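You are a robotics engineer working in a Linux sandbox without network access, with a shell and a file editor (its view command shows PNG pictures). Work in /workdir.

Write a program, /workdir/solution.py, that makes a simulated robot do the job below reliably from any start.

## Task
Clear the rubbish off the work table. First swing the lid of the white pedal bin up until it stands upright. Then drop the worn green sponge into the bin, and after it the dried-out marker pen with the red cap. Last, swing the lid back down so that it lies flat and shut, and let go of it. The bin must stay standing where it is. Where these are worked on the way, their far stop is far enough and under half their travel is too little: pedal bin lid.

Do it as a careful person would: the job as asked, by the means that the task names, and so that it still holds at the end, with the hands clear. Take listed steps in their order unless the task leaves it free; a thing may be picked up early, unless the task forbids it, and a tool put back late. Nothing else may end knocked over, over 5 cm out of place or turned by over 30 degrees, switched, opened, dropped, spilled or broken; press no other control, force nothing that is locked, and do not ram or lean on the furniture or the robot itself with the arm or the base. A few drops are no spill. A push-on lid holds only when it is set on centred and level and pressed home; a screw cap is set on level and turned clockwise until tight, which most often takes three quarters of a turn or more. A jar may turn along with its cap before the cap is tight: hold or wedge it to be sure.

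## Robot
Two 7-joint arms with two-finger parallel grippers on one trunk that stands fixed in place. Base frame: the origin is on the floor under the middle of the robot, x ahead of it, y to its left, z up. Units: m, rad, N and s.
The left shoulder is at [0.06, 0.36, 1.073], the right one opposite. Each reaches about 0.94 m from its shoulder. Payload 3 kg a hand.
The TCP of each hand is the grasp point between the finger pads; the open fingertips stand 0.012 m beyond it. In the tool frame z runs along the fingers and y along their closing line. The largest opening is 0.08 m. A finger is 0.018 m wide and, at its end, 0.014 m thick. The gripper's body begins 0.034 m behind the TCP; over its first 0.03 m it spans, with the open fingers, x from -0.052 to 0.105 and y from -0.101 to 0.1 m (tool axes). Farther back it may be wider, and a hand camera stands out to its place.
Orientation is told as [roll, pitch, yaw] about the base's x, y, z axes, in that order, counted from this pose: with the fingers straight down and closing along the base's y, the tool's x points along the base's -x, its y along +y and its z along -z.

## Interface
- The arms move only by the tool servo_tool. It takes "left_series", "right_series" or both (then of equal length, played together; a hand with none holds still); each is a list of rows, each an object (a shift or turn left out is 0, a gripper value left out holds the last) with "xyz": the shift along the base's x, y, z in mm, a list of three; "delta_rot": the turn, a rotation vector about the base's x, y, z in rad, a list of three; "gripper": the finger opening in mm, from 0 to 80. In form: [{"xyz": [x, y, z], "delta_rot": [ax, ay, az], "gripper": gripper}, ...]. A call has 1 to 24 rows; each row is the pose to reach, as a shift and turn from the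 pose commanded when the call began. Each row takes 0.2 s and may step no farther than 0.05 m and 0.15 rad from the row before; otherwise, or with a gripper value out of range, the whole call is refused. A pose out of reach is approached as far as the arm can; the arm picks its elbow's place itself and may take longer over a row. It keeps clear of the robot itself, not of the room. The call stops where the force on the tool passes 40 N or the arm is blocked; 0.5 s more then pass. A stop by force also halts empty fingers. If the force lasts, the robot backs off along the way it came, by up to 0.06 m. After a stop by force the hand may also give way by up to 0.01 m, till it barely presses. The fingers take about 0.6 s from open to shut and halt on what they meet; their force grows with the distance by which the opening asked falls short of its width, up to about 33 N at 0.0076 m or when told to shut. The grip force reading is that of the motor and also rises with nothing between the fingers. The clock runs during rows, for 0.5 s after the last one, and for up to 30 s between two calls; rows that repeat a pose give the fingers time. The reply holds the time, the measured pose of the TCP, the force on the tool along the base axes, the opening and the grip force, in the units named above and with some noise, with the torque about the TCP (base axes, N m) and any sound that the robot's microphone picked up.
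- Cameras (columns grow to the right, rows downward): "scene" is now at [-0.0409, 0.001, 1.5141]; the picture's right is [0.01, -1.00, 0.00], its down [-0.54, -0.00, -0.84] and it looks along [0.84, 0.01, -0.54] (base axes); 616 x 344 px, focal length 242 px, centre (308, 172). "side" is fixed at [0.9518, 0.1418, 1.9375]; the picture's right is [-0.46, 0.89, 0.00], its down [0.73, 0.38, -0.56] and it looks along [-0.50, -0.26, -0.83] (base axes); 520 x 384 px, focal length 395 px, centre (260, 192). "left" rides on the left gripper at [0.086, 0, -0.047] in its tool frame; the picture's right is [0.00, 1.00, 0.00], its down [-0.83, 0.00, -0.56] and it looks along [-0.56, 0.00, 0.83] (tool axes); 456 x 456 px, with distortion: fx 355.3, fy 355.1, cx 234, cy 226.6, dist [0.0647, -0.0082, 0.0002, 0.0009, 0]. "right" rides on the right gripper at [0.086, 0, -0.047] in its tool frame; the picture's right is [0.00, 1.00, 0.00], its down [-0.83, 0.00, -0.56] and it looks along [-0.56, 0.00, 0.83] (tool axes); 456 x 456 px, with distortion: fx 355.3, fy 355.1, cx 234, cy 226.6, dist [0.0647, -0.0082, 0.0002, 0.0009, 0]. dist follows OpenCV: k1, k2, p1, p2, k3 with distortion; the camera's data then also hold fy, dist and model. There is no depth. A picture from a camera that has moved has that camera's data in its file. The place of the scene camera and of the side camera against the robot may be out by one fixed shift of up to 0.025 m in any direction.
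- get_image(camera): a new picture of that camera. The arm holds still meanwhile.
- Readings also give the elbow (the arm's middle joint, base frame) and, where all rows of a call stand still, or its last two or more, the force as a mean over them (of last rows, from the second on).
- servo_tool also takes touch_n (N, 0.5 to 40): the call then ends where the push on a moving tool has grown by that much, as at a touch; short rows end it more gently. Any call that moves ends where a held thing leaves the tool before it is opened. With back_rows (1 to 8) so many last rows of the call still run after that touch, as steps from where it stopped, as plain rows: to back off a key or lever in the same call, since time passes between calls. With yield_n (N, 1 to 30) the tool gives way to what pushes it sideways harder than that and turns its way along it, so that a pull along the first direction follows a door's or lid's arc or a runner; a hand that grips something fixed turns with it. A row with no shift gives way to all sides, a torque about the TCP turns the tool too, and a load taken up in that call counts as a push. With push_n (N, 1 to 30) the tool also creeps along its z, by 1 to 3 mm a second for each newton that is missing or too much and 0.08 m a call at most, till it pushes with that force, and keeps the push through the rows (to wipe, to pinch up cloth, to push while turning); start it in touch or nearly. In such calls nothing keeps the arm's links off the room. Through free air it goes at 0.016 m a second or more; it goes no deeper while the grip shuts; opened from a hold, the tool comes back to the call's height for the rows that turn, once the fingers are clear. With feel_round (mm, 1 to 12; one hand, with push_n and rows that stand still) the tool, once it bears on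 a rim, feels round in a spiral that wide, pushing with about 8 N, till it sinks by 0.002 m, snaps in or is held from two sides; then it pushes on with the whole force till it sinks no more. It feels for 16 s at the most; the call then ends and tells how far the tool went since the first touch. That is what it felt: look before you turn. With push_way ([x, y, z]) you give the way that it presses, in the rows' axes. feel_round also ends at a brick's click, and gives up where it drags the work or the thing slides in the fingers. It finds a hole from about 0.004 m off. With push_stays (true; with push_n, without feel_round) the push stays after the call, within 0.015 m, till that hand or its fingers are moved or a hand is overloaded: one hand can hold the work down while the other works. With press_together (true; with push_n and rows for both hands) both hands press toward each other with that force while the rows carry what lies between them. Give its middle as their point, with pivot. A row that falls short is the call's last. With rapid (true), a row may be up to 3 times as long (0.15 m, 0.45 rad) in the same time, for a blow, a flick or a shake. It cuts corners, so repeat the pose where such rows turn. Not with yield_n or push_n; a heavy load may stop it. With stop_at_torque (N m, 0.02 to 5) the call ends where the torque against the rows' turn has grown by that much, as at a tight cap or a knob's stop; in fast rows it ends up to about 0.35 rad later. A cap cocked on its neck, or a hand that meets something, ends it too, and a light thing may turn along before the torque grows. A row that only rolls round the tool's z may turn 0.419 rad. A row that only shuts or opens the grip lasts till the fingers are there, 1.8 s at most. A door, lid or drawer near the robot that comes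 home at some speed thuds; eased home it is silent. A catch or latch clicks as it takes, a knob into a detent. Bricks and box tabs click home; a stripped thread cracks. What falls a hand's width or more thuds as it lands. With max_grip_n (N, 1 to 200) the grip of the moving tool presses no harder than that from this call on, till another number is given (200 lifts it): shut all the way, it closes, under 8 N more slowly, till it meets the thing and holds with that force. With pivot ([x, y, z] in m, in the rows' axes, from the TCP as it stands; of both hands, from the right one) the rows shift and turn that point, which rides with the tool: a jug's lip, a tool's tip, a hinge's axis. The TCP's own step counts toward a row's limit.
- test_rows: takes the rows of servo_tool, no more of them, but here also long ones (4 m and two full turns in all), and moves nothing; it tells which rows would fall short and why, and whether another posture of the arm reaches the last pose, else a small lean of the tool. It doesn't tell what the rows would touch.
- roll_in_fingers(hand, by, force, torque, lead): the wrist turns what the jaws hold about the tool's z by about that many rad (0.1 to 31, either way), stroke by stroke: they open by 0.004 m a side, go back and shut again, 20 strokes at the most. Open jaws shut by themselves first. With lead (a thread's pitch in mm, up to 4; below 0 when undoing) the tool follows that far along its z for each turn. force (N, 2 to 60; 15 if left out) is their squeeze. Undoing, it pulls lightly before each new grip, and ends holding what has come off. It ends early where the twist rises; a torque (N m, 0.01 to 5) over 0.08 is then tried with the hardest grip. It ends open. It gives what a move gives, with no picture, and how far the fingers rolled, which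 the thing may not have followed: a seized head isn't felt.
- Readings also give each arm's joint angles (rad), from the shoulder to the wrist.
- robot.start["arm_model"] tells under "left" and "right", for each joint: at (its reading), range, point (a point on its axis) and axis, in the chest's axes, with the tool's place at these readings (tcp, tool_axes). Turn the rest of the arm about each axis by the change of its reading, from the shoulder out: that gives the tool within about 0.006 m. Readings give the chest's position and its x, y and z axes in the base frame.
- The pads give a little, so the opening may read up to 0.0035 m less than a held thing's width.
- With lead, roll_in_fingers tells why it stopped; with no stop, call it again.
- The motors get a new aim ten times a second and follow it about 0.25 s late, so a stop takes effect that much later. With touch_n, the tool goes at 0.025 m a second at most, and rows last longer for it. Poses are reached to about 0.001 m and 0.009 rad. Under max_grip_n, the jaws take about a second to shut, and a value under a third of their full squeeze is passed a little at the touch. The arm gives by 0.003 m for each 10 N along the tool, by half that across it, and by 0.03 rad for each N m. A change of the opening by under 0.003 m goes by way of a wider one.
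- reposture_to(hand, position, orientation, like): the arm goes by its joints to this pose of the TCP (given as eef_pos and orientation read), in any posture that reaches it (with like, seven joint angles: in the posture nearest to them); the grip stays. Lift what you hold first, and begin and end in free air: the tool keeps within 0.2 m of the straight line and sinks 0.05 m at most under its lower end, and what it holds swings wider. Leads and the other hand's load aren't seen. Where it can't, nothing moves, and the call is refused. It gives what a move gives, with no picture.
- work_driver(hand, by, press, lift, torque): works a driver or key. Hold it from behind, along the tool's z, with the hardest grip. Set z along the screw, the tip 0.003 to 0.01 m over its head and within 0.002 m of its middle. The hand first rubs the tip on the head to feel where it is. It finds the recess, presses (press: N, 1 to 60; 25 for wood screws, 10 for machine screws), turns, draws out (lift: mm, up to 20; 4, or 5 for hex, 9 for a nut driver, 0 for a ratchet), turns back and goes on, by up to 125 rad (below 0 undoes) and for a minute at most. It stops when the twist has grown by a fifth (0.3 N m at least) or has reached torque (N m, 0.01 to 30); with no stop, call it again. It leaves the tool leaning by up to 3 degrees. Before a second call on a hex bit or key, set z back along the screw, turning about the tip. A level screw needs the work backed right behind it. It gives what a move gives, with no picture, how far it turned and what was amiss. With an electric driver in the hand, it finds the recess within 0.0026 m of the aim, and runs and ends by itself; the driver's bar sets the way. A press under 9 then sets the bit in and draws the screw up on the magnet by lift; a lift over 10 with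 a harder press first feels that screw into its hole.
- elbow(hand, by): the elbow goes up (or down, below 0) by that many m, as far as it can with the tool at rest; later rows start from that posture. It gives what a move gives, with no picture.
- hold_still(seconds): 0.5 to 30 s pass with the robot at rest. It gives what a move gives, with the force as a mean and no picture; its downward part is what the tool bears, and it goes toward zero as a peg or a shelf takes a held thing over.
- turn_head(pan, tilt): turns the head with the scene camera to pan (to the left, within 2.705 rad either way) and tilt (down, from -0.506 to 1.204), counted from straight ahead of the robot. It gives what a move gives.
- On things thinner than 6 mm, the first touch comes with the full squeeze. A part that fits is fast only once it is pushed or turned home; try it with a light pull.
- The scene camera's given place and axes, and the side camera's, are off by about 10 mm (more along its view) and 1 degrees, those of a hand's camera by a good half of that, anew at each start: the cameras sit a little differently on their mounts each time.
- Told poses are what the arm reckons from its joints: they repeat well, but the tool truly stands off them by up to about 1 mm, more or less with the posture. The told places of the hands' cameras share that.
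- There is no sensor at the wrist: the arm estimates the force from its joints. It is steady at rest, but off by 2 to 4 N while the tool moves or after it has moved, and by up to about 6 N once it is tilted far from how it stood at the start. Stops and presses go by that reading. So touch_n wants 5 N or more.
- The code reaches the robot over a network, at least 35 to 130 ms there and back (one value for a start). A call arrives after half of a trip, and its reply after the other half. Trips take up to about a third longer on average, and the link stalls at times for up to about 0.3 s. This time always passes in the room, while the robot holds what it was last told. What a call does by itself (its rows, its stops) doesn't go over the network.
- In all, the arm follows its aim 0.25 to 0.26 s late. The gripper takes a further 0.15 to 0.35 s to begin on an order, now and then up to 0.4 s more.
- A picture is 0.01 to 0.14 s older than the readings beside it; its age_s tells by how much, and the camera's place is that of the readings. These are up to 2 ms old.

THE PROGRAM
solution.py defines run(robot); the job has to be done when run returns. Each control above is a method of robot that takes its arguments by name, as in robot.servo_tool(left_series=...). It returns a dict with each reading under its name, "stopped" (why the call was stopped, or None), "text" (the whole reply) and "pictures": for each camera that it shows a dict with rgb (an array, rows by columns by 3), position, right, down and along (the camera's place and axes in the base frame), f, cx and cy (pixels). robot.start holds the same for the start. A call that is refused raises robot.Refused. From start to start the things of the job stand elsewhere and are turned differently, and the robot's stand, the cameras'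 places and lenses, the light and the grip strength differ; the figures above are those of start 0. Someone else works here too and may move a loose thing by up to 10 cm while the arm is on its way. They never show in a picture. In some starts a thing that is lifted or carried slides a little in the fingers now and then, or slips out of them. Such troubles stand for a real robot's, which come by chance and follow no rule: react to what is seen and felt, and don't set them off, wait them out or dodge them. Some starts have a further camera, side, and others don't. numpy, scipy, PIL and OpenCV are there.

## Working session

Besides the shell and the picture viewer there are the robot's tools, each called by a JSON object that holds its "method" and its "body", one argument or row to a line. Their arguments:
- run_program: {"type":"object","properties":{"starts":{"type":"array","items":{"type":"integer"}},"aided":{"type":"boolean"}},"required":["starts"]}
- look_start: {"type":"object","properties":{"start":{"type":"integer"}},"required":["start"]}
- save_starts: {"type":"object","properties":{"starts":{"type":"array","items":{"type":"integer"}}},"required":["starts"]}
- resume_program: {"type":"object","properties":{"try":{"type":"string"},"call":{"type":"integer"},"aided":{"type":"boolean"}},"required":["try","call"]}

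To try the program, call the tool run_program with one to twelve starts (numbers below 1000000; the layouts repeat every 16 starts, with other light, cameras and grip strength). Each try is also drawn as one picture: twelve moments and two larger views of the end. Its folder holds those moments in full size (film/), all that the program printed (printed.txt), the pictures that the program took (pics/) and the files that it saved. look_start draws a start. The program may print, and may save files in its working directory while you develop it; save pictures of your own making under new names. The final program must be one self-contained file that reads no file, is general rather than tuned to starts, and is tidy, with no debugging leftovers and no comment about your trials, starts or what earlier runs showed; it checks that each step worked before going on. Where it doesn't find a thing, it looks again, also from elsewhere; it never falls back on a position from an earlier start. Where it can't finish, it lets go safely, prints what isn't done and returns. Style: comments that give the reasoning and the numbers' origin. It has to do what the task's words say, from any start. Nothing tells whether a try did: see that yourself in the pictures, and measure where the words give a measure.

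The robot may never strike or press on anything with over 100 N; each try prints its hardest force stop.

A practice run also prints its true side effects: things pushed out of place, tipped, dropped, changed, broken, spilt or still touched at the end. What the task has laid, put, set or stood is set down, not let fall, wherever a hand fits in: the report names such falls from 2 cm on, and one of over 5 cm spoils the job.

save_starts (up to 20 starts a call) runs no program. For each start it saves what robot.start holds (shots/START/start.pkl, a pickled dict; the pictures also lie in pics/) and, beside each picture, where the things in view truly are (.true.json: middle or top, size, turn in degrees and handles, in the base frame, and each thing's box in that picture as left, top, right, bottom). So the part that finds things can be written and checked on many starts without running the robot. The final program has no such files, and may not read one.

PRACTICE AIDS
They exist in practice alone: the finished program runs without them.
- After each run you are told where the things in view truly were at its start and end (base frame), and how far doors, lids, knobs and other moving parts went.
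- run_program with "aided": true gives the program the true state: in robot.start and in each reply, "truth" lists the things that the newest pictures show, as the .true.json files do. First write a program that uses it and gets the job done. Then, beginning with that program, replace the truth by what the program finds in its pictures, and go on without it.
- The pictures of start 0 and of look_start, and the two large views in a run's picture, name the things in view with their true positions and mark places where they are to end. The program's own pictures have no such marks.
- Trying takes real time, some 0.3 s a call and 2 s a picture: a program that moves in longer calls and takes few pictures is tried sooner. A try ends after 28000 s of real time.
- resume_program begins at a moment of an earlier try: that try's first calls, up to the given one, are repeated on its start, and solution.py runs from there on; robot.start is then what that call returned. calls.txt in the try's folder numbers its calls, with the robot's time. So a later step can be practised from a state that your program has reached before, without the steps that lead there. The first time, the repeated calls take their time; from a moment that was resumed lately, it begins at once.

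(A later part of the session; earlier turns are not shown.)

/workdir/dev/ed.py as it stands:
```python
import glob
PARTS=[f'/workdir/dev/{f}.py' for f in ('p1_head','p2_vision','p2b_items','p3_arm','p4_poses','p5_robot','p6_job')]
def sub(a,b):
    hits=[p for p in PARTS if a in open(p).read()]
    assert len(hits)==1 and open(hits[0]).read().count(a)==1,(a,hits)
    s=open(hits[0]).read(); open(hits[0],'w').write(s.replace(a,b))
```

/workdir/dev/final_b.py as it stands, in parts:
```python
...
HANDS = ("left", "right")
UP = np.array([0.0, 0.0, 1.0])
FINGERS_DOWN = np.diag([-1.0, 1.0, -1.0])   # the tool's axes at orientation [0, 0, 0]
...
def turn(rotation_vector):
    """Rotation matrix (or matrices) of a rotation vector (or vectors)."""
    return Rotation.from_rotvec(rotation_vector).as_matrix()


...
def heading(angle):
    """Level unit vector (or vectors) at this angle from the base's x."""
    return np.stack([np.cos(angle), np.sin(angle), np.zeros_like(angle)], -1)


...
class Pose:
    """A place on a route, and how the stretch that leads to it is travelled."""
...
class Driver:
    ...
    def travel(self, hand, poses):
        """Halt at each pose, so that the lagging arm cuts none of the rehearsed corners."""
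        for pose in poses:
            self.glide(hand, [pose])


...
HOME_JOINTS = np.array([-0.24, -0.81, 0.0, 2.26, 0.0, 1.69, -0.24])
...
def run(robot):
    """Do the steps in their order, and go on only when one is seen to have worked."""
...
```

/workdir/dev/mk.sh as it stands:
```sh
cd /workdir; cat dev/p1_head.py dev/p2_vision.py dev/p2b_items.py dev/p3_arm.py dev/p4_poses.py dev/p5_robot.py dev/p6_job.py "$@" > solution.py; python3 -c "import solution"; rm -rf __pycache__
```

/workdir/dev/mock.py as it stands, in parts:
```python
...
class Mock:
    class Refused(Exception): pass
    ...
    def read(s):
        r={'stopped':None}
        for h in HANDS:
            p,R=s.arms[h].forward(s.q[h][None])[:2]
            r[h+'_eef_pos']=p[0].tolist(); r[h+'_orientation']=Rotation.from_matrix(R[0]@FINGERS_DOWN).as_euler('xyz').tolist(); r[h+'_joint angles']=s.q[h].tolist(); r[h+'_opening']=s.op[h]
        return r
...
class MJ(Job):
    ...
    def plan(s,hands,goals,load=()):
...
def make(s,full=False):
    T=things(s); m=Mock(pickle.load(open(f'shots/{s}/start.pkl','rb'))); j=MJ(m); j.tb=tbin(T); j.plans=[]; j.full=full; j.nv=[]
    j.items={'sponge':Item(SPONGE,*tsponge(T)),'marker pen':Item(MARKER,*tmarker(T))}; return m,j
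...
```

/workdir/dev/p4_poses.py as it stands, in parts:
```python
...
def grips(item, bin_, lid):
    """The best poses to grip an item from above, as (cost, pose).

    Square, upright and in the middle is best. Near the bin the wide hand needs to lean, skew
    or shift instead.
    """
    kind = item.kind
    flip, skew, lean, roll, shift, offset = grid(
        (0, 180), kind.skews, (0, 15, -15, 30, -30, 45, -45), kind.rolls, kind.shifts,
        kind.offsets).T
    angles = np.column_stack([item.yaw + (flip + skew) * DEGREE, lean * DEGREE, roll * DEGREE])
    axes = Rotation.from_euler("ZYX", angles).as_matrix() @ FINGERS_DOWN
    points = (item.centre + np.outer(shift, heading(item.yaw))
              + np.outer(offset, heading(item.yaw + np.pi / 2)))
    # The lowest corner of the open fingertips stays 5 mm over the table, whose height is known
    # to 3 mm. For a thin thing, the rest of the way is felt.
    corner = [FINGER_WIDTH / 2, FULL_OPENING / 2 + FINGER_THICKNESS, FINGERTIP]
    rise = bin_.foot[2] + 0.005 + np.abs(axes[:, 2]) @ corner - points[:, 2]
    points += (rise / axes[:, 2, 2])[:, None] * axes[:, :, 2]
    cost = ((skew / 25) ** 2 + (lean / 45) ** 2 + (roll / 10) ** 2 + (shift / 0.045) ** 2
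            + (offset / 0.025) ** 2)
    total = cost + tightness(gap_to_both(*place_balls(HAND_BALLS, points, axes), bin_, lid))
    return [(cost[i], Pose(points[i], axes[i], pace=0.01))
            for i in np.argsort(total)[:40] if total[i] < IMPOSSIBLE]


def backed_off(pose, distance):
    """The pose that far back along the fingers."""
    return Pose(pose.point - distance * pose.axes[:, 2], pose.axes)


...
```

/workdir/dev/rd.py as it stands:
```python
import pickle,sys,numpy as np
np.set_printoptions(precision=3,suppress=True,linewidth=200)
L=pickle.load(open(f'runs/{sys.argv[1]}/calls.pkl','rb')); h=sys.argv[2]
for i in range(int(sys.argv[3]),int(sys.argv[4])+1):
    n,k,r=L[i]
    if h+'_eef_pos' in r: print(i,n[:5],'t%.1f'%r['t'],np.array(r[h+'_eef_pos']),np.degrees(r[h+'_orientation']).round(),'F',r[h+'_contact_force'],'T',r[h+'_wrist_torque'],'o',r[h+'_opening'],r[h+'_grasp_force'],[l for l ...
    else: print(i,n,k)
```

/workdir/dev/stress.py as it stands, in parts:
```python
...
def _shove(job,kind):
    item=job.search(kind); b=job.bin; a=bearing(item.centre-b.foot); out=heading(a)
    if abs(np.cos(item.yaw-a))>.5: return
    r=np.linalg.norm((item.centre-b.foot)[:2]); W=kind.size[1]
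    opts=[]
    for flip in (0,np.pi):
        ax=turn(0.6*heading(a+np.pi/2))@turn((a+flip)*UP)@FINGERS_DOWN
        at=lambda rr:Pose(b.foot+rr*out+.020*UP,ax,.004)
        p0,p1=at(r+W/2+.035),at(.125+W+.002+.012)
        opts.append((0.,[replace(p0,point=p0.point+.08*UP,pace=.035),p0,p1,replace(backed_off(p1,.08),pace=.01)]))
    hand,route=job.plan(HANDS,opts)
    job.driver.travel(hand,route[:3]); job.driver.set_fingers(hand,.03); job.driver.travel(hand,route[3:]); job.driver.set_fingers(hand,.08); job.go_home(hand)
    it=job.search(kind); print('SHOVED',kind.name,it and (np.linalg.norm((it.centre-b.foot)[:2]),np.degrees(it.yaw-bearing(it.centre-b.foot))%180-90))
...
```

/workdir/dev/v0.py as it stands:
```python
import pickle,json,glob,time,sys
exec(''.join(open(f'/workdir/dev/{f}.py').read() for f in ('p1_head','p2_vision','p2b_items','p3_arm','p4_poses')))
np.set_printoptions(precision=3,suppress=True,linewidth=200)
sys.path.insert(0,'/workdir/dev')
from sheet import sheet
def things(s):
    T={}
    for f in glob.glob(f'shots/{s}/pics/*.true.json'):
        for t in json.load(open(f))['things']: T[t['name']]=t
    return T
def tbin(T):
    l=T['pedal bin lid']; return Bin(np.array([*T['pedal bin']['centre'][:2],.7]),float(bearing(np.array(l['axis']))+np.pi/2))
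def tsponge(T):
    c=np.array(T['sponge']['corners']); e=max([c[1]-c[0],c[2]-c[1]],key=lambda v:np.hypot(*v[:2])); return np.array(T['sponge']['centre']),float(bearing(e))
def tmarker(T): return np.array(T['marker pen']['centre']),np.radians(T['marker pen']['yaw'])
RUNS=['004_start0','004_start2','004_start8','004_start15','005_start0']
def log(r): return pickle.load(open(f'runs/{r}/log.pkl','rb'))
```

{"method": "run_program", "body": {
  "starts": [13,10,2]
}}

```text
start 13: the program ran to its end; ended at 230 s after 131 calls; force stops 0; side effects: none; picture: runs/032_start13/film.png
truly, at the start (base frame, m): pedal bin lid middle [0.549, -0.1, 1.063], turned to -0.0 degrees (shut 0.0, open 94.0); sponge middle [0.458, -0.505, 0.716]; pedal bin middle [0.55, -0.1, 0.872], turned -90.0 degrees; marker pen middle [0.558, 0.151, 0.709], turned 173.0 degrees
truly, at the end (base frame, m): pedal bin lid middle [0.549, -0.1, 1.063], turned to -0.0 degrees (shut 0.0, open 94.0); sponge middle [0.557, -0.107, 0.74]; pedal bin middle [0.55, -0.1, 0.872], turned -90.0 degrees; marker pen middle [0.545, -0.046, 0.734], turned -177.0 degrees
truly, parts that move: pedal bin lid turns from 0 (shut) to 94 (open) degrees: -0 at the start, -0 to 94 on the way, -0 at the end; pedal turns from 0 (shut) to 6 (open) degrees: -0 at the start, -0 to -0 on the way, -0 at the end; kitchen scale tare button slides from 0 (shut) to 2 (open) mm: -0 at the start, -0 to -0 on the way, -0 at the end
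  [41] best_route 2.13 top 1.33
  [45] fit_bin [ 0.5501 -0.1012  0.699 ] 180.9 0.99
  [60] find sponge r [ 0.4568 -0.5076] 117
  [63] find sponge r [ 0.457  -0.5073] 118
  [67] find sponge r [ 0.4568 -0.506 ] 118
GRIP skew -0 lean 15 roll 0 [-0.0011  0.      0.0039]
   [78 t=127] servo_tool ['heard: thud, thud'] 
  [87] find marker l [0.5612 0.152 ] 353
Trying to drop the marker pen into the bin: there is no safe route.
  [89] find marker l [0.5613 0.1515] 352
  [89] best_route 2.05 top 1.34
  [93] find marker l [0.5599 0.147 ] 352
GRIP skew -0 lean 0 roll 0 [0.0001 0.016  0.008 ]
   [105 t=177] servo_tool ['heard: thud, thud, thud'] 
  [113] area_inside 0.0005
  [114] best_route 2.65 top 1.33
Done: the sponge and the marker pen are in the bin, and its lid is shut.

start 10: the program ran to its end; ended at 223 s after 129 calls; force stops 0; side effects: none; picture: runs/032_start10/film.png
truly, at the start (base frame, m): pedal bin lid middle [0.649, 0.0, 1.063], turned to -0.0 degrees (shut 0.0, open 94.0); sponge middle [0.656, -0.199, 0.716]; pedal bin middle [0.65, 0.0, 0.872], turned -90.0 degrees; marker pen middle [0.685, 0.219, 0.709], turned -54.0 degrees
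truly, at the end (base frame, m): pedal bin lid middle [0.649, 0.0, 1.063], turned to -0.0 degrees (shut 0.0, open 94.0); sponge middle [0.608, 0.021, 0.771]; pedal bin middle [0.65, 0.0, 0.872], turned -90.0 degrees; marker pen middle [0.727, 0.006, 0.733], turned 88.0 degrees
truly, parts that move: pedal bin lid turns from 0 (shut) to 94 (open) degrees: -0 at the start, -0 to 94 on the way, -0 at the end; pedal turns from 0 (shut) to 6 (open) degrees: -0 at the start, -0 to -0 on the way, -0 at the end; kitchen scale tare button slides from 0 (shut) to 2 (open) mm: -0 at the start, -0 to -0 on the way, -0 at the end
  [45] fit_bin [ 0.6502 -0.0001  0.7001] 181.0 0.98
  [60] find sponge r [ 0.6563 -0.1977] 15
Trying to drop the sponge into the bin: there is no safe route.
  [63] find sponge r [ 0.6566 -0.1978] 14
  [63] best_route 3.75 top 1.31
  [63] best_route 2.50 top 1.12
  [67] find sponge r [ 0.658 -0.198] 14
GRIP skew 24 lean -15 roll 0 [-0.036  -0.0007  0.0039]
   [78 t=125] servo_tool ['heard: thud'] 
  [86] find marker l [0.6882 0.217 ] 126
  [88] find marker l [0.6877 0.2174] 126
  [92] find marker l [0.6899 0.2141] 127
GRIP skew -1 lean 0 roll 0 [ 0.02   -0.0003  0.008 ]
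   [104 t=172] servo_tool ['heard: thud'] 
  [111] area_inside 0.0006
Done: the sponge and the marker pen are in the bin, and its lid is shut.

start 2: the program ran to its end; ended at 242 s after 146 calls; force stops 0; side effects: none; picture: runs/032_start2/film.png
truly, at the start (base frame, m): pedal bin lid middle [0.599, 0.05, 1.063], turned to -0.0 degrees (shut 0.0, open 94.0); sponge middle [0.678, -0.162, 0.716]; pedal bin middle [0.6, 0.05, 0.872], turned -90.0 degrees; marker pen middle [0.615, 0.352, 0.709], turned -15.0 degrees
truly, at the end (base frame, m): pedal bin lid middle [0.6, 0.05, 1.063], turned to -0.0 degrees (shut 0.0, open 94.0); sponge middle [0.608, 0.071, 0.74]; pedal bin middle [0.601, 0.05, 0.872], turned -90.0 degrees; marker pen middle [0.568, 0.028, 0.732], turned -53.0 degrees
truly, parts that move: pedal bin lid turns from 0 (shut) to 94 (open) degrees: -0 at the start, -0 to 94 on the way, -0 at the end; pedal turns from 0 (shut) to 6 (open) degrees: -0 at the start, -0 to -0 on the way, -0 at the end; kitchen scale tare button slides from 0 (shut) to 2 (open) mm: -0 at the start, -0 to -0 on the way, -0 at the end
  [46] fit_bin [0.6    0.0496 0.6993] 181.0 0.98
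  [60] find sponge r [ 0.673  -0.1624] 174
Trying to drop the sponge into the bin: there is no safe route.
  [63] find sponge r [ 0.6727 -0.1624] 174
  [67] find sponge r [ 0.6774 -0.1632] 173
GRIP skew -11 lean 30 roll 0 [-0.0028  0.0005  0.0049]
  [73] best_route 2.03 top 1.20
   [78 t=122] servo_tool ['heard: thud'] 
  [86] find marker l [0.6163 0.3509] 165
Trying to drop the marker pen into the bin: there is no safe route.
  [88] find marker l [0.6159 0.3516] 165
  [92] find marker l [0.6197 0.3503] 166
  [94] still_lies False
Trying to drop the marker pen into the bin: the marker pen is no longer there.
  [105] find marker l [0.558  0.3643] 165
  [109] find marker l [0.5591 0.3638] 165
GRIP skew -0 lean 0 roll 0 [0.    0.    0.008]
   [121 t=192] servo_tool ['heard: thud'] 
  [128] area_inside 0.0006
Done: the sponge and the marker pen are in the bin, and its lid is shut.
```

```bash
cd /workdir && python3 - <<'E'
import sys; sys.path.insert(0,'/workdir/dev')
from ed import *
sub('''    cost = ((skew / 25) ** 2 + (lean / 45) ** 2 + (roll / 10) ** 2 + (shift / 0.045) ** 2
            + (offset / 0.025) ** 2)
''','''    # The greatest skew costs as much as the tightest gap, which leaves it as the last resort.
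    cost = (3 * (skew / max(kind.skews)) ** 2 + (lean / 45) ** 2 + (roll / 10) ** 2
            + (3 * shift / kind.size[0]) ** 2 + (offset / 0.025) ** 2)
''')
p='/workdir/dev/stress.py'; s=open(p).read()
a=s.index("    opts=[]"); b=s.index("    job.driver.travel(hand,route[:3])")
s=s[:a]+'''    for extra in (0,.004,.008,.012,.016,.02):
      opts=[]
      for flip in (0,np.pi):
       for lean in (.1,.25,.4,.45,.5):
        ax=turn(lean*heading(a+np.pi/2))@turn((a+flip)*UP)@FINGERS_DOWN
        at=lambda rr:Pose(b.foot+rr*out+.021*UP,ax,.006)
        p0,p1=at(r+W/2+.035),at(.125+W+.002+.012+extra)
        opts.append((0.,[replace(p0,point=p0.point+.08*UP,pace=.035),p0,p1,replace(backed_off(p1,.08),pace=.01)]))
      try: hand,route=job.plan(['left' if out[1]>0 else 'right'],opts); print('extra',extra); break
      except Trouble: pass
'''+s[b:]
open(p,'w').write(s)
E
sh dev/mk.sh dev/dbg.py dev/stress.py; OMP_NUM_THREADS=1 OPENBLAS_NUM_THREADS=1 python3 dev/mock.py | cut -c1-100
```

```text
 0 sw:l1.0 re:r0.4 ca:r0.7/1.16 re:l0.6 ca:l0.5/1.17 sw:l1.0 | flips 1 q3 2.6 t150 cpu7 
 1 sw:r1.0 re:r0.5 ca:r0.7/1.16 re:l0.4 ca:l0.4/1.16 sw:l1.0 | flips 0 q3 1.3 t149 cpu7 
 2 sw:r1.0 re:r1.7 ca:r2.4/1.39 re:l0.4 ca:l0.5/1.16 sw:l1.0 | flips 1 q3 2.6 t162 cpu8 
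 3 sw:l1.0 re:r0.4 ca:r0.6/1.16 re:l0.3 ca:l0.5/1.16 sw:r1.0 | flips 1 q3 2.6 t156 cpu6 
 4 sw:l1.0 re:r0.7 ca:r0.8/1.16 re:l0.5 ca:l0.5/1.16 sw:l1.6 | flips 0 q3 2.2 t157 cpu10 
 5 sw:l1.0 re:r0.4 ca:r0.6/1.16 re:l1.7 ca:l0.5/1.17 sw:r1.0 | flips 1 q3 2.6 t148 cpu7 
 6 sw:r1.0 re:r1.5 ca:r1.9/1.21 re:l0.4 ca:l1.0/1.22 sw:r1.0 | flips 0 q3 1.3 t157 cpu12 
 7 sw:r1.5 re:r0.4 ca:r0.6/1.16 re:l0.5 ca:l0.5/1.16 sw:r1.5 | flips 0 q3 1.7 t157 cpu10 
 8 sw:l1.0 re:r0.5 ca:r2.1/1.41 re:l1.0 ca:l1.5/1.17 sw:l1.1 | flips 0 q3 0.9 t157 cpu12 
 9 sw:l1.0 re:r0.4 ca:r0.7/1.16 re:l0.6 ca:l1.0/1.16 sw:r1.0 | flips 0 q3 1.3 t149 cpu7 
10 sw:r1.1 re:r3.7 ca:r1.8/1.22 re:l1.2 ca:l0.9/1.16 sw:r1.1 | flips 0 q3 1.2 t152 cpu8 
11 sw:r1.0 re:r0.4 ca:r0.7/1.16 re:l1.4 ca:l0.9/1.16 sw:r1.0 | flips 0 q3 1.3 t154 cpu7 
12 sw:r1.1 re:r0.4 ca:r0.6/1.16 re:l0.5 ca:l0.5/1.16 sw:l1.2 | flips 0 q3 1.4 t155 cpu7 
13 sw:l1.0 re:r0.6 ca:r0.9/1.16 re:l0.9 ca:l0.6/1.16 sw:l1.0 | flips 0 q3 2.2 t151 cpu9 
14 sw:l1.1 re:r0.7 ca:r0.9/1.16 re:l0.6 ca:l0.6/1.17 sw:l0.9 | flips 0 q3 1.4 t152 cpu6 
15 sw:r0.7 re:r0.4 ca:r0.7/1.16 re:l0.4 ca:l2.4/1.42 go:l1.6 sw:r0.8 | flips 1 q3 2.6 t152 cpu12 
```

{"method": "run_program", "body": {
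  "starts": [13,10,2]
}}

```text
start 13: the program ran to its end; ended at 259 s after 147 calls; force stops 0; side effects: none; picture: runs/033_start13/film.png
truly, at the start (base frame, m): pedal bin lid middle [0.549, -0.1, 1.063], turned to -0.0 degrees (shut 0.0, open 94.0); sponge middle [0.458, -0.505, 0.716]; pedal bin middle [0.55, -0.1, 0.872], turned -90.0 degrees; marker pen middle [0.558, 0.151, 0.709], turned 173.0 degrees
truly, at the end (base frame, m): pedal bin lid middle [0.55, -0.101, 1.063], turned to -0.0 degrees (shut 0.0, open 94.0); sponge middle [0.558, -0.103, 0.74]; pedal bin middle [0.551, -0.101, 0.872], turned -90.0 degrees; marker pen middle [0.494, -0.096, 0.804], turned -12.0 degrees
truly, parts that move: pedal bin lid turns from 0 (shut) to 94 (open) degrees: -0 at the start, -0 to 94 on the way, -0 at the end; pedal turns from 0 (shut) to 6 (open) degrees: -0 at the start, -0 to -0 on the way, -0 at the end; kitchen scale tare button slides from 0 (shut) to 2 (open) mm: -0 at the start, -0 to -0 on the way, -0 at the end
  [41] best_route 2.09 top 1.33
  [45] fit_bin [ 0.5504 -0.1015  0.6988] 180.4 1.00
  [60] find sponge r [ 0.4565 -0.5063] 118
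  [63] find sponge r [ 0.4566 -0.5063] 118
  [67] find sponge r [ 0.4565 -0.5058] 117
GRIP skew 0 lean 15 roll 0 [-0.0011 -0.      0.0039]
   [78 t=122] servo_tool ['heard: thud'] 
  [86] find marker l [0.5609 0.1486] 354
  [86] best_route 2.99 top 1.17
extra 0.008
  [99] find marker l [0.5625 0.043 ] 0
SHOVED marker pen (np.float64(0.14499302851120924), np.float64(4.787493302343407))
  [101] find marker l [0.5625 0.043 ] 0
  [101] best_route 7.87 top 1.20
  [101] best_route 8.23 top 1.27
  [105] find marker l [0.5505 0.0412] -1
  [105] best_route 7.31 top 0.81
  [109] find marker l [0.5525 0.0412] -1
GRIP skew 45 lean -30 roll 0 [0.0444 0.0204 0.0109]
   [121 t=208] servo_tool ['heard: thud'] 
  [130] best_route 2.53 top 1.33
Done: the sponge and the marker pen are in the bin, and its lid is shut.

start 10: the program ran to its end; ended at 254 s after 144 calls; force stops 0; side effects: none; picture: runs/033_start10/film.png
truly, at the start (base frame, m): pedal bin lid middle [0.649, 0.0, 1.063], turned to -0.0 degrees (shut 0.0, open 94.0); sponge middle [0.656, -0.199, 0.716]; pedal bin middle [0.65, 0.0, 0.872], turned -90.0 degrees; marker pen middle [0.685, 0.219, 0.709], turned -54.0 degrees
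truly, at the end (base frame, m): pedal bin lid middle [0.649, 0.0, 1.063], turned to -0.0 degrees (shut 0.0, open 94.0); sponge middle [0.712, 0.046, 0.757]; pedal bin middle [0.65, 0.0, 0.872], turned -90.0 degrees; marker pen middle [0.648, 0.013, 0.734], turned -28.0 degrees
truly, parts that move: pedal bin lid turns from 0 (shut) to 94 (open) degrees: -0 at the start, -0 to 94 on the way, -0 at the end; pedal turns from 0 (shut) to 6 (open) degrees: -0 at the start, -0 to -0 on the way, -0 at the end; kitchen scale tare button slides from 0 (shut) to 2 (open) mm: -0 at the start, -0 to -0 on the way, -0 at the end
  [45] fit_bin [ 0.6501 -0.0003  0.7002] 181.4 0.97
  [60] find sponge r [ 0.6581 -0.1975] 14
extra 0
  [74] find sponge r [ 0.6618 -0.1538] 2
SHOVED sponge (np.float64(0.1539691712943234), np.float64(-1.8674413883731091))
  [77] find sponge r [ 0.6616 -0.1541] 3
  [77] best_route 10.61 top 1.11
  [81] find sponge r [ 0.663 -0.157] 0
GRIP skew 27 lean 45 roll -14 [-0.0451 -0.0125  0.0138]
   [93 t=162] servo_tool ['heard: thud'] 
  [101] find marker l [0.6888 0.2165] 126
  [103] find marker l [0.6887 0.2164] 126
  [107] find marker l [0.6892 0.2128] 127
GRIP skew -1 lean 0 roll 0 [ 0.02   -0.0005  0.008 ]
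   [119 t=205] servo_tool ['heard: thud'] 
  [126] area_inside 0.0004
Done: the sponge and the marker pen are in the bin, and its lid is shut.

start 2: the program ran to its end; ended at 298 s after 156 calls; force stops 1, the hardest at 40 N; side effects: none; picture: runs/033_start2/film.png
truly, at the start (base frame, m): pedal bin lid middle [0.599, 0.05, 1.063], turned to -0.0 degrees (shut 0.0, open 94.0); sponge middle [0.678, -0.162, 0.716]; pedal bin middle [0.6, 0.05, 0.872], turned -90.0 degrees; marker pen middle [0.615, 0.352, 0.709], turned -15.0 degrees
truly, at the end (base frame, m): pedal bin lid middle [0.599, 0.05, 1.063], turned to -0.0 degrees (shut 0.0, open 94.0); sponge middle [0.578, -0.018, 0.771]; pedal bin middle [0.6, 0.05, 0.872], turned -90.0 degrees; marker pen middle [0.595, 0.048, 0.733], turned 0.0 degrees
truly, parts that move: pedal bin lid turns from 0 (shut) to 94 (open) degrees: -0 at the start, -0 to 94 on the way, -0 at the end; pedal turns from 0 (shut) to 6 (open) degrees: -0 at the start, -0 to -0 on the way, -0 at the end; kitchen scale tare button slides from 0 (shut) to 2 (open) mm: -0 at the start, -0 to -0 on the way, -0 at the end
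  [46] fit_bin [0.5998 0.0498 0.7009] 180.2 0.99
  [61] find sponge r [ 0.6752 -0.1625] 173
extra 0
  [75] find sponge r [ 0.6332 -0.1037] 20
SHOVED sponge (np.float64(0.15705502860135154), np.float64(7.367630168892433))
  [78] find sponge r [ 0.6333 -0.1039] 20
  [78] best_route 8.62 top 1.31
  [78] best_route 7.61 top 1.11
  [82] find sponge r [ 0.6372 -0.1021] 20
GRIP skew 12 lean 45 roll -14 [-0.0475 -0.0077  0.0138]
   [93 t=166] servo_tool ['heard: thud'] 
  [102] find marker l [0.6159 0.3511] 165
  [102] best_route 3.55 top 1.18
extra 0.008
   [108 t=196] servo_tool [] stopped in row 16 (left hand): the force on the tool passed its limit at 40 N (the readings are from after the
Trying to drop the marker pen into the bin: servo_tool was stopped: stopped in row 16 (left hand): the force on the tool passed its limit at 40 N (the readings are from after the stop); the commanded pose is now the measured one.
  [115] find marker l [0.6005 0.3104] 165
  [119] find marker l [0.605  0.3107] 165
GRIP skew -0 lean 0 roll 0 [-0.    -0.     0.008]
   [131 t=246] servo_tool ['heard: thud'] 
  [138] area_inside 0.0005
Done: the sponge and the marker pen are in the bin, and its lid is shut.
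```

```bash
cd /workdir && sh dev/mk.sh && cat > dev/w8.py <<'E'
import sys; sys.path.insert(0,'dev')
import mock
from mock import *
def go(name,prep):
    m,j=make(3); prep(m,j); mock.Job=lambda r:j
    print('--',name); mock.run(m); print('   t',round(m.t),m.op,{h:np.abs(m.q[h]-HOME_JOINTS).max().round(2) for h in HANDS})
def lost(m,j): j.items['marker pen']=None
def refuse(m,j):
    o=m.servo_tool; n=[0]
    def f(**k):
        r=o(**k); n[0]+=1
        if n[0]%23==0: raise m.Refused('broken off')
        return r
    m.servo_tool=f
def always(m,j):
    def f(**k): raise m.Refused('no')
    m.servo_tool=f
go('lost',lost); go('refuse',refuse); go('always',always)
E
OMP_NUM_THREADS=1 python3 dev/w8.py | cut -c1-150 | uniq -c | head -50; python3 dev/rd.py 031_start44 right 70 73 | cut -c1-170
```

```text
      1 -- lost
      5 Trying to drop the marker pen into the bin: the marker pen is not to be seen.
      1 Not done: drop the marker pen into the bin; shut the lid
      1    t 271 {'left': 0.08, 'right': 0.08} {'left': np.float64(0.0), 'right': np.float64(0.0)}
      1 -- refuse
      1 Trying to drop the sponge into the bin: servo_tool was refused: broken off.
      1 Trying to drop the marker pen into the bin: servo_tool was refused: broken off.
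      1 Trying to shut the lid: servo_tool was refused: broken off.
      1 Done: the sponge and the marker pen are in the bin, and its lid is shut.
      1    t 178 {'left': 0.08, 'right': 0.08} {'left': np.float64(0.0), 'right': np.float64(0.22)}
      1 -- always
      1 Trying to open the lid: servo_tool was refused: no.
      1 The left hand could not withdraw: servo_tool was refused: no.
      1 The right hand could not withdraw: servo_tool was refused: no.
      1 Trying to open the lid: servo_tool was refused: no.
      1 The left hand could not withdraw: servo_tool was refused: no.
      1 The right hand could not withdraw: servo_tool was refused: no.
      1 Trying to open the lid: servo_tool was refused: no.
      1 The left hand could not withdraw: servo_tool was refused: no.
      1 The right hand could not withdraw: servo_tool was refused: no.
      1 Trying to open the lid: servo_tool was refused: no.
      1 The left hand could not withdraw: servo_tool was refused: no.
      1 The right hand could not withdraw: servo_tool was refused: no.
      1 Trying to open the lid: servo_tool was refused: no.
      1 The left hand could not withdraw: servo_tool was refused: no.
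      1 The right hand could not withdraw: servo_tool was refused: no.
      1 Not done: open the lid; drop the sponge into the bin; drop the marker pen into the bin; shut the lid
      1    t 0 {'left': 0.08, 'right': 0.08} {'left': np.float64(0.81), 'right': np.float64(0.83)}
70 get_image {'camera': 'right'}
71 servo t106.6 [ 0.607 -0.265  0.717] [ 0.  0. 35.] F [0.1, 1.4, -0.5] T [-0.29, -0.02, -0.08] o 0.0364 8.4 [] 
72 servo t108.2 [ 0.606 -0.265  0.816] [ 0. -0. 35.] F [-0.3, 0.9, 0.2] T [-0.15, 0.23, -0.22] o 0.0326 10.2 [] 
73 servo t111.1 [ 0.605 -0.264  1.157] [ 0. -0. 35.] F [-0.6, 0.7, 0.0] T [-0.03, 0.03, -0.08] o 0.0326 9.9 [] 
```

```bash
cd /workdir && sed -n '/^# -* poses/,$p' solution.py | sed -n '55,130p;150,235p'
```

```text
class Kind:
    """A kind of rubbish, and the grips that hold it."""
    name: str
    find: Callable      # its middle and yaw in a view of the table
    colour: Callable    # a mask of the colour that tells it
    coloured: float     # the least area of that colour which counts as a sight of it
    size: tuple         # length, width, height as it lies
    held: tuple         # range of the opening while it is held
    force: float        # N
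    skews: tuple        # degrees by which the closing line may be off square
    rolls: tuple        # degrees by which one finger may stand higher than the other
    shifts: tuple       # of the grip along the thing
    offsets: tuple      # of the open hand across it; the closing fingers take that up


@dataclass
class Item:
    kind: Kind
    centre: np.ndarray
    yaw: float          # bearing of its long side

    def lies_like(self, other):
        """The open fingers clear the sponge by 10 mm a side; these limits use up half of it."""
        return (np.linalg.norm(self.centre - other.centre) < 0.005
                and abs(np.sin(self.yaw - other.yaw)) < np.sin(4 * DEGREE))


SPONGE = Kind("sponge", find_sponge, is_green, coloured=0.03 ** 2,
              size=(0.09, 0.06, 0.03), held=(0.008, 0.068), force=12,
              skews=(0, 12, -12, 24, -24), rolls=(0, 8, -8, 14, -14),
              shifts=(0, 0.02, -0.02, 0.035, -0.035), offsets=(0,))
MARKER = Kind("marker pen", find_marker, is_red, coloured=0.01 ** 2,
              size=(0.135, 0.018, 0.018), held=(0.009, 0.032), force=30,
              skews=(0, 15, -15, 30, -30, 45, -45), rolls=(0,),
              shifts=(0, 0.02, -0.02, 0.04, -0.04), offsets=(0, 0.016, -0.016))


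def grips(item, bin_, lid):
    """The best poses to grip an item from above, as (cost, pose).

    Square, upright and in the middle is best. Near the bin the wide hand needs to lean, skew
    or shift instead.
    """
    kind = item.kind
    flip, skew, lean, roll, shift, offset = grid(
        (0, 180), kind.skews, (0, 15, -15, 30, -30, 45, -45), kind.rolls, kind.shifts,
        kind.offsets).T
    angles = np.column_stack([item.yaw + (flip + skew) * DEGREE, lean * DEGREE, roll * DEGREE])
    axes = Rotation.from_euler("ZYX", angles).as_matrix() @ FINGERS_DOWN
    points = (item.centre + np.outer(shift, heading(item.yaw))
              + np.outer(offset, heading(item.yaw + np.pi / 2)))
    # The lowest corner of the open fingertips stays 5 mm over the table, whose height is known
    # to 3 mm. For a thin thing, the rest of the way is felt.
    corner = [FINGER_WIDTH / 2, FULL_OPENING / 2 + FINGER_THICKNESS, FINGERTIP]
    rise = bin_.foot[2] + 0.005 + np.abs(axes[:, 2]) @ corner - points[:, 2]
    points += (rise / axes[:, 2, 2])[:, None] * axes[:, :, 2]
    # The greatest skew costs as much as the tightest gap, which leaves it as the last resort.
    cost = (3 * (skew / max(kind.skews)) ** 2 + (lean / 45) ** 2 + (roll / 10) ** 2
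            + (3 * shift / kind.size[0]) ** 2 + (offset / 0.025) ** 2)
    total = cost + tightness(gap_to_both(*place_balls(HAND_BALLS, points, axes), bin_, lid))
    return [(cost[i], Pose(points[i], axes[i], pace=0.01))
            for i in np.argsort(total)[:40] if total[i] < IMPOSSIBLE]


def backed_off(pose, distance):
    """The pose that far back along the fingers."""
    return Pose(pose.point - distance * pose.axes[:, 2], pose.axes)


def drops(bin_, centre_in_tool):
    """Poses that hold an item over the middle of the bin and then just above its rim."""
    options = []
    for yaw, lean in grid(np.arange(-150, 181, 30), (0, 20)) * DEGREE:
        axes = turn([0, -lean, 0]) @ turn(yaw * UP) @ FINGERS_DOWN
        low = Pose(bin_.mouth + 0.06 * UP - axes @ centre_in_tool, axes, pace=0.02)
        options.append((lean, [Pose(low.point + 0.05 * UP, axes), low]))
    return [(0.0, [camera_at(bin_.mouth + 0.15 * UP - 0.05 * heading(yaw), yaw, 15 * DEGREE)])
            for yaw in np.arange(-150, 181, 30) * DEGREE]


# ---------------------------------------------------------------------------- moving

class Driver:
    """Moves the arms along poses and keeps the newest readings."""

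    def __init__(self, robot):
        self.robot = robot
        self.readings = robot.start

    def pose(self, hand):
        rotation = Rotation.from_euler("xyz", self.readings[f"{hand}_orientation"]).as_matrix()
        return Pose(np.array(self.readings[f"{hand}_eef_pos"]), rotation @ FINGERS_DOWN)

    def joints(self, hand):
        return np.array(self.readings[f"{hand}_joint angles"])

    def opening(self, hand):
        return self.readings[f"{hand}_opening"]

    def order(self, control, **arguments):
        try:
            self.readings = getattr(self.robot, control)(**arguments)
        except self.robot.Refused as refusal:
            # The call may have been broken off on its way, so the old readings are void.
            self.readings = self.robot.hold_still(seconds=0.5)
            raise Trouble(f"{control} was refused: {refusal}") from refusal
        if self.readings["stopped"]:
            raise Trouble(f"{control} was stopped: {self.readings['stopped']}")

    def send(self, hand, rows, **options):
        self.order("servo_tool", **{f"{hand}_series": rows}, **options)

    def reposture(self, hand, joints):
        """Keep the tool's pose, but take the posture that is nearest to these joint angles."""
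        self.order("reposture_to", hand=hand, position=self.readings[f"{hand}_eef_pos"],
                   orientation=self.readings[f"{hand}_orientation"], like=joints.tolist())

    def set_fingers(self, hand, opening, **options):
        # Six rows and the pause after them give the fingers 1.7 s, enough for a slow start.
        self.send(hand, [{"gripper": 1000 * opening}] * 6, **options)

    def feel_down(self, hand):
        """Sink by up to 10 mm, and end 1 mm above the first touch.

        Finger and table are both hard, so the tool goes at only 2.5 mm a second.
        """
        rows = [{"xyz": [0, 0, -0.5 * step]} for step in (*range(1, 21), 18)]
        with suppress(Trouble):
            self.send(hand, rows, touch_n=6, back_rows=1)

    def glide(self, hand, poses, **options):
        """Pass through the poses without halting at them, and make sure of the last one."""
        steps, last = [], self.pose(hand)
        for pose in poses:
            shift, spin = pose.point - last.point, turn_between(last.axes, pose.axes)
            count = int(max(np.linalg.norm(shift) / pose.pace, np.linalg.norm(spin) / 0.11)) + 1
            steps += [(last.point + part * shift, turn(part * spin) @ last.axes)
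                      for part in np.arange(1, count + 1) / count]
            last = pose
        for first in range(0, len(steps), MAX_ROWS):
            now = self.pose(hand)
            self.send(hand, [{"xyz": (1000 * (point - now.point)).tolist(),
                              "delta_rot": turn_between(now.axes, axes).tolist()}
                             for point, axes in steps[first:first + MAX_ROWS]], **options)
        now = self.pose(hand)
        # Six times the accuracy that the data sheet promises.
        if (np.linalg.norm(now.point - last.point) > 0.006
                or np.linalg.norm(turn_between(now.axes, last.axes)) > 0.054):
            raise Trouble(f"the {hand} hand fell short of its goal")

    def travel(self, hand, poses):
        """Halt at each pose, so that the lagging arm cuts none of the rehearsed corners."""
        for pose in poses:
            self.glide(hand, [pose])


# ---------------------------------------------------------------------------- the job

# The resting posture of either arm: elbow up and fingers down, some 0.28 m ahead of the
# shoulder and 0.2 m above it. From there the hand's camera overlooks its half of the table.
HOME_JOINTS = np.array([-0.24, -0.81, 0.0, 2.26, 0.0, 1.69, -0.24])
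HOVER = 0.10    # from there an item is seen whole, and the fingertips are well above it
```

```bash
cd /workdir && sh dev/mk.sh && cp solution.py dev/final_c.py && md5sum solution.py && awk 'length>100{print FNR": "length}' solution.py; grep -n -E 'pickle|_wrap|_shove|\bopen\(' solution.py; tail -22 solution.py
```

```text
78de28af3c57cf4171e94b2fdbd8a751  solution.py
def run(robot):
    """Do the steps in their order, and go on only when one is seen to have worked."""
    job = Job(robot)
    steps = [("open the lid", job.swing_lid, UPRIGHT),
             ("drop the sponge into the bin", job.throw_away, SPONGE),
             ("drop the marker pen into the bin", job.throw_away, MARKER),
             ("shut the lid", job.swing_lid, 0.0)]
    for number, (name, step, argument) in enumerate(steps):
        for _ in range(ATTEMPTS):
            try:
                step(argument)
                break
            except Trouble as trouble:
                print(f"Trying to {name}: {trouble}.")
                job.withdraw()
        else:
            print("Not done:", "; ".join(name for name, _, _ in steps[number:]))
            return
    if job.ajar:
        print("Not done: the lid is down, but it does not lie flat.")
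    else:
        print("Done: the sponge and the marker pen are in the bin, and its lid is shut.")
```

{"method": "run_program", "body": {
  "starts": [64,65,66,67,68,69,70,71,72,73,74,75]
}}

```text
start 64: the program ran to its end; ended at 231 s after 127 calls; force stops 0; side effects: none; picture: runs/034_start64/film.png
truly, at the start (base frame, m): pedal bin lid middle [0.599, -0.05, 1.063], turned to -0.0 degrees (shut 0.0, open 94.0); sponge middle [0.545, -0.48, 0.716]; pedal bin middle [0.6, -0.05, 0.872], turned -90.0 degrees; marker pen middle [0.595, 0.188, 0.709], turned -147.0 degrees
truly, at the end (base frame, m): pedal bin lid middle [0.599, -0.05, 1.063], turned to -0.0 degrees (shut 0.0, open 94.0); sponge middle [0.617, -0.036, 0.74]; pedal bin middle [0.6, -0.05, 0.872], turned -90.0 degrees; marker pen middle [0.659, -0.102, 0.733], turned -124.0 degrees
truly, parts that move: pedal bin lid turns from 0 (shut) to 94 (open) degrees: -0 at the start, -0 to 94 on the way, -0 at the end; pedal turns from 0 (shut) to 6 (open) degrees: -0 at the start, -0 to -0 on the way, -0 at the end; kitchen scale tare button slides from 0 (shut) to 2 (open) mm: -0 at the start, -0 to -0 on the way, -0 at the end
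Done: the sponge and the marker pen are in the bin, and its lid is shut.

start 65: the program ran to its end; ended at 223 s after 127 calls; force stops 0; side effects: none; picture: runs/034_start65/film.png
truly, at the start (base frame, m): pedal bin lid middle [0.599, 0.0, 1.063], turned to -0.0 degrees (shut 0.0, open 94.0); sponge middle [0.559, -0.299, 0.716]; pedal bin middle [0.6, 0.0, 0.872], turned -90.0 degrees; marker pen middle [0.584, 0.28, 0.709], turned 146.0 degrees
truly, at the end (base frame, m): pedal bin lid middle [0.599, 0.0, 1.063], turned to -0.0 degrees (shut 0.0, open 94.0); sponge middle [0.587, 0.014, 0.74]; pedal bin middle [0.6, 0.0, 0.872], turned -90.0 degrees; marker pen middle [0.608, -0.055, 0.732], turned 163.0 degrees
truly, parts that move: pedal bin lid turns from 0 (shut) to 94 (open) degrees: -0 at the start, -0 to 94 on the way, -0 at the end; pedal turns from 0 (shut) to 6 (open) degrees: -0 at the start, -0 to -0 on the way, -0 at the end; kitchen scale tare button slides from 0 (shut) to 2 (open) mm: -0 at the start, -0 to -0 on the way, -0 at the end
Done: the sponge and the marker pen are in the bin, and its lid is shut.

start 66: the program ran to its end; ended at 243 s after 127 calls; force stops 0; side effects: none; picture: runs/034_start66/film.png
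truly, at the start (base frame, m): pedal bin lid middle [0.599, 0.05, 1.063], turned to -0.0 degrees (shut 0.0, open 94.0); sponge middle [0.678, -0.162, 0.716]; pedal bin middle [0.6, 0.05, 0.872], turned -90.0 degrees; marker pen middle [0.615, 0.352, 0.709], turned -15.0 degrees
truly, at the end (base frame, m): pedal bin lid middle [0.599, 0.05, 1.063], turned to -0.0 degrees (shut 0.0, open 94.0); sponge middle [0.602, 0.045, 0.74]; pedal bin middle [0.6, 0.05, 0.872], turned -90.0 degrees; marker pen middle [0.578, 0.06, 0.765], turned -25.0 degrees
truly, parts that move: pedal bin lid turns from 0 (shut) to 94 (open) degrees: -0 at the start, -0 to 94 on the way, -0 at the end; pedal turns from 0 (shut) to 6 (open) degrees: -0 at the start, -0 to -0 on the way, -0 at the end; kitchen scale tare button slides from 0 (shut) to 2 (open) mm: -0 at the start, -0 to -0 on the way, -0 at the end
Done: the sponge and the marker pen are in the bin, and its lid is shut.

start 67: the program ran to its end; ended at 212 s after 126 calls; force stops 0; side effects: none; picture: runs/034_start67/film.png
truly, at the start (base frame, m): pedal bin lid middle [0.599, -0.05, 1.063], turned to -0.0 degrees (shut 0.0, open 94.0); sponge middle [0.586, -0.383, 0.716]; pedal bin middle [0.6, -0.05, 0.872], turned -90.0 degrees; marker pen middle [0.526, 0.246, 0.709], turned -171.0 degrees
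truly, at the end (base frame, m): pedal bin lid middle [0.599, -0.05, 1.063], turned to -0.0 degrees (shut 0.0, open 94.0); sponge middle [0.579, -0.054, 0.74]; pedal bin middle [0.6, -0.05, 0.872], turned -90.0 degrees; marker pen middle [0.646, -0.002, 0.733], turned 156.0 degrees
truly, parts that move: pedal bin lid turns from 0 (shut) to 94 (open) degrees: -0 at the start, -0 to 94 on the way, -0 at the end; pedal turns from 0 (shut) to 6 (open) degrees: -0 at the start, -0 to -0 on the way, -0 at the end; kitchen scale tare button slides from 0 (shut) to 2 (open) mm: -0 at the start, -0 to -0 on the way, -0 at the end
Done: the sponge and the marker pen are in the bin, and its lid is shut.

start 68: the program ran to its end; ended at 217 s after 130 calls; force stops 0; side effects: none; picture: runs/034_start68/film.png
truly, at the start (base frame, m): pedal bin lid middle [0.568, -0.086, 1.063], turned to -0.0 degrees (shut 0.0, open 94.0); sponge middle [0.689, -0.362, 0.716]; pedal bin middle [0.569, -0.086, 0.872], turned -88.0 degrees; marker pen middle [0.509, 0.155, 0.709], turned -72.0 degrees
truly, at the end (base frame, m): pedal bin lid middle [0.568, -0.086, 1.063], turned to -0.0 degrees (shut 0.0, open 94.0); sponge middle [0.555, -0.093, 0.74]; pedal bin middle [0.569, -0.086, 0.872], turned -87.0 degrees; marker pen middle [0.566, -0.07, 0.765], turned -17.0 degrees
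truly, parts that move: pedal bin lid turns from 0 (shut) to 94 (open) degrees: -0 at the start, -0 to 94 on the way, -0 at the end; pedal turns from 0 (shut) to 6 (open) degrees: -0 at the start, -0 to -0 on the way, -0 at the end; kitchen scale tare button slides from 0 (shut) to 2 (open) mm: -0 at the start, -0 to -0 on the way, -0 at the end
Done: the sponge and the marker pen are in the bin, and its lid is shut.

start 69: the program ran to its end; ended at 232 s after 137 calls; force stops 0; side effects: none; picture: runs/034_start69/film.png
truly, at the start (base frame, m): pedal bin lid middle [0.599, -0.05, 1.063], turned to -0.0 degrees (shut 0.0, open 94.0); sponge middle [0.59, -0.393, 0.716]; pedal bin middle [0.6, -0.05, 0.872], turned -90.0 degrees; marker pen middle [0.642, 0.143, 0.709], turned 138.0 degrees
truly, at the end (base frame, m): pedal bin lid middle [0.599, -0.05, 1.063], turned to -0.0 degrees (shut 0.0, open 94.0); sponge middle [0.558, -0.111, 0.757]; pedal bin middle [0.6, -0.05, 0.872], turned -90.0 degrees; marker pen middle [0.595, -0.046, 0.733], turned 151.0 degrees
truly, parts that move: pedal bin lid turns from 0 (shut) to 94 (open) degrees: -0 at the start, -0 to 94 on the way, -0 at the end; pedal turns from 0 (shut) to 6 (open) degrees: -0 at the start, -0 to -0 on the way, -0 at the end; kitchen scale tare button slides from 0 (shut) to 2 (open) mm: -0 at the start, -0 to -0 on the way, -0 at the end
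Done: the sponge and the marker pen are in the bin, and its lid is shut.

start 70: the program ran to its end; ended at 234 s after 128 calls; force stops 0; side effects: none; picture: runs/034_start70/film.png
truly, at the start (base frame, m): pedal bin lid middle [0.649, -0.05, 1.063], turned to -0.0 degrees (shut 0.0, open 94.0); sponge middle [0.692, -0.263, 0.716]; pedal bin middle [0.65, -0.05, 0.872], turned -90.0 degrees; marker pen middle [0.757, 0.217, 0.709], turned -164.0 degrees
truly, at the end (base frame, m): pedal bin lid middle [0.649, -0.05, 1.063], turned to -0.0 degrees (shut 0.0, open 94.0); sponge middle [0.669, -0.062, 0.74]; pedal bin middle [0.65, -0.05, 0.872], turned -90.0 degrees; marker pen middle [0.63, 0.021, 0.732], turned -178.0 degrees
truly, parts that move: pedal bin lid turns from 0 (shut) to 94 (open) degrees: -0 at the start, -0 to 94 on the way, -0 at the end; pedal turns from 0 (shut) to 6 (open) degrees: -0 at the start, -0 to -0 on the way, -0 at the end; kitchen scale tare button slides from 0 (shut) to 2 (open) mm: -0 at the start, -0 to -0 on the way, -0 at the end
Done: the sponge and the marker pen are in the bin, and its lid is shut.

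start 71: the program ran to its end; ended at 222 s after 125 calls; force stops 0; side effects: none; picture: runs/034_start71/film.png
truly, at the start (base frame, m): pedal bin lid middle [0.599, -0.1, 1.063], turned to -0.0 degrees (shut 0.0, open 94.0); sponge middle [0.528, -0.365, 0.716]; pedal bin middle [0.6, -0.1, 0.872], turned -90.0 degrees; marker pen middle [0.558, 0.131, 0.709], turned 104.0 degrees
truly, at the end (base frame, m): pedal bin lid middle [0.599, -0.1, 1.063], turned to -0.0 degrees (shut 0.0, open 94.0); sponge middle [0.603, -0.126, 0.74]; pedal bin middle [0.6, -0.1, 0.872], turned -90.0 degrees; marker pen middle [0.553, -0.039, 0.788], turned -61.0 degrees
truly, parts that move: pedal bin lid turns from 0 (shut) to 94 (open) degrees: -0 at the start, -0 to 94 on the way, -0 at the end; pedal turns from 0 (shut) to 6 (open) degrees: -0 at the start, -0 to -0 on the way, -0 at the end; kitchen scale tare button slides from 0 (shut) to 2 (open) mm: -0 at the start, -0 to -0 on the way, -0 at the end
Done: the sponge and the marker pen are in the bin, and its lid is shut.

start 72: the program ran to its end; ended at 219 s after 136 calls; force stops 0; side effects: none; picture: runs/034_start72/film.png
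truly, at the start (base frame, m): pedal bin lid middle [0.577, -0.107, 1.063], turned to -0.0 degrees (shut 0.0, open 94.0); sponge middle [0.662, -0.557, 0.716]; pedal bin middle [0.577, -0.108, 0.872], turned -174.0 degrees; marker pen middle [0.658, 0.106, 0.709], turned 28.0 degrees
truly, at the end (base frame, m): pedal bin lid middle [0.593, -0.255, 1.174], turned to 94.0 degrees (shut 0.0, open 94.0); sponge middle [0.64, -0.068, 0.754]; pedal bin middle [0.577, -0.108, 0.872], turned -174.0 degrees; marker pen middle [0.658, 0.106, 0.709], turned 28.0 degrees
truly, parts that move: pedal bin lid turns from 0 (shut) to 94 (open) degrees: -0 at the start, -0 to 94 on the way, 94 at the end; pedal turns from 0 (shut) to 6 (open) degrees: -0 at the start, -0 to -0 on the way, -0 at the end; kitchen scale tare button slides from 0 (shut) to 2 (open) mm: -0 at the start, -0 to -0 on the way, -0 at the end
Trying to drop the marker pen into the bin: the marker pen is no longer there.
Trying to drop the marker pen into the bin: the marker pen is no longer there.
Trying to drop the marker pen into the bin: the marker pen is no longer there.
Trying to drop the marker pen into the bin: the marker pen is no longer there.
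Trying to drop the marker pen into the bin: the marker pen is no longer there.
Not done: drop the marker pen into the bin; shut the lid

start 73: the program ran to its end; ended at 212 s after 131 calls; force stops 0; side effects: none; picture: runs/034_start73/film.png
truly, at the start (base frame, m): pedal bin lid middle [0.599, 0.0, 1.063], turned to -0.0 degrees (shut 0.0, open 94.0); sponge middle [0.621, -0.466, 0.716]; pedal bin middle [0.6, 0.0, 0.872], turned -90.0 degrees; marker pen middle [0.696, 0.293, 0.709], turned 94.0 degrees
truly, at the end (base frame, m): pedal bin lid middle [0.599, 0.0, 1.063], turned to -0.0 degrees (shut 0.0, open 94.0); sponge middle [0.603, 0.013, 0.74]; pedal bin middle [0.6, 0.0, 0.872], turned -90.0 degrees; marker pen middle [0.646, -0.003, 0.762], turned 158.0 degrees
truly, parts that move: pedal bin lid turns from 0 (shut) to 94 (open) degrees: -0 at the start, -0 to 94 on the way, -0 at the end; pedal turns from 0 (shut) to 6 (open) degrees: -0 at the start, -0 to -0 on the way, -0 at the end; kitchen scale tare button slides from 0 (shut) to 2 (open) mm: -0 at the start, -0 to -0 on the way, -0 at the end
Done: the sponge and the marker pen are in the bin, and its lid is shut.

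start 74: the program ran to its end; ended at 229 s after 128 calls; force stops 0; side effects: none; picture: runs/034_start74/film.png
truly, at the start (base frame, m): pedal bin lid middle [0.649, 0.0, 1.063], turned to -0.0 degrees (shut 0.0, open 94.0); sponge middle [0.656, -0.199, 0.716]; pedal bin middle [0.65, 0.0, 0.872], turned -90.0 degrees; marker pen middle [0.685, 0.219, 0.709], turned -54.0 degrees
truly, at the end (base frame, m): pedal bin lid middle [0.649, 0.0, 1.063], turned to -0.0 degrees (shut 0.0, open 94.0); sponge middle [0.694, -0.004, 0.74]; pedal bin middle [0.65, 0.0, 0.872], turned -90.0 degrees; marker pen middle [0.671, 0.079, 0.733], turned 161.0 degrees
truly, parts that move: pedal bin lid turns from 0 (shut) to 94 (open) degrees: -0 at the start, -0 to 94 on the way, -0 at the end; pedal turns from 0 (shut) to 6 (open) degrees: -0 at the start, -0 to -0 on the way, -0 at the end; kitchen scale tare button slides from 0 (shut) to 2 (open) mm: -0 at the start, -0 to -0 on the way, -0 at the end
Done: the sponge and the marker pen are in the bin, and its lid is shut.

start 75: the program ran to its end; ended at 207 s after 127 calls; force stops 0; side effects: none; picture: runs/034_start75/film.png
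truly, at the start (base frame, m): pedal bin lid middle [0.599, 0.0, 1.063], turned to -0.0 degrees (shut 0.0, open 94.0); sponge middle [0.637, -0.248, 0.716]; pedal bin middle [0.6, 0.0, 0.872], turned -90.0 degrees; marker pen middle [0.524, 0.214, 0.709], turned -179.0 degrees
truly, at the end (base frame, m): pedal bin lid middle [0.599, 0.0, 1.063], turned to -0.0 degrees (shut 0.0, open 94.0); sponge middle [0.578, -0.019, 0.74]; pedal bin middle [0.6, 0.0, 0.872], turned -90.0 degrees; marker pen middle [0.649, 0.072, 0.734], turned 146.0 degrees
truly, parts that move: pedal bin lid turns from 0 (shut) to 94 (open) degrees: -0 at the start, -0 to 94 on the way, -0 at the end; pedal turns from 0 (shut) to 6 (open) degrees: -0 at the start, -0 to -0 on the way, -0 at the end; kitchen scale tare button slides from 0 (shut) to 2 (open) mm: -0 at the start, -0 to -0 on the way, -0 at the end
Done: the sponge and the marker pen are in the bin, and its lid is shut.
```

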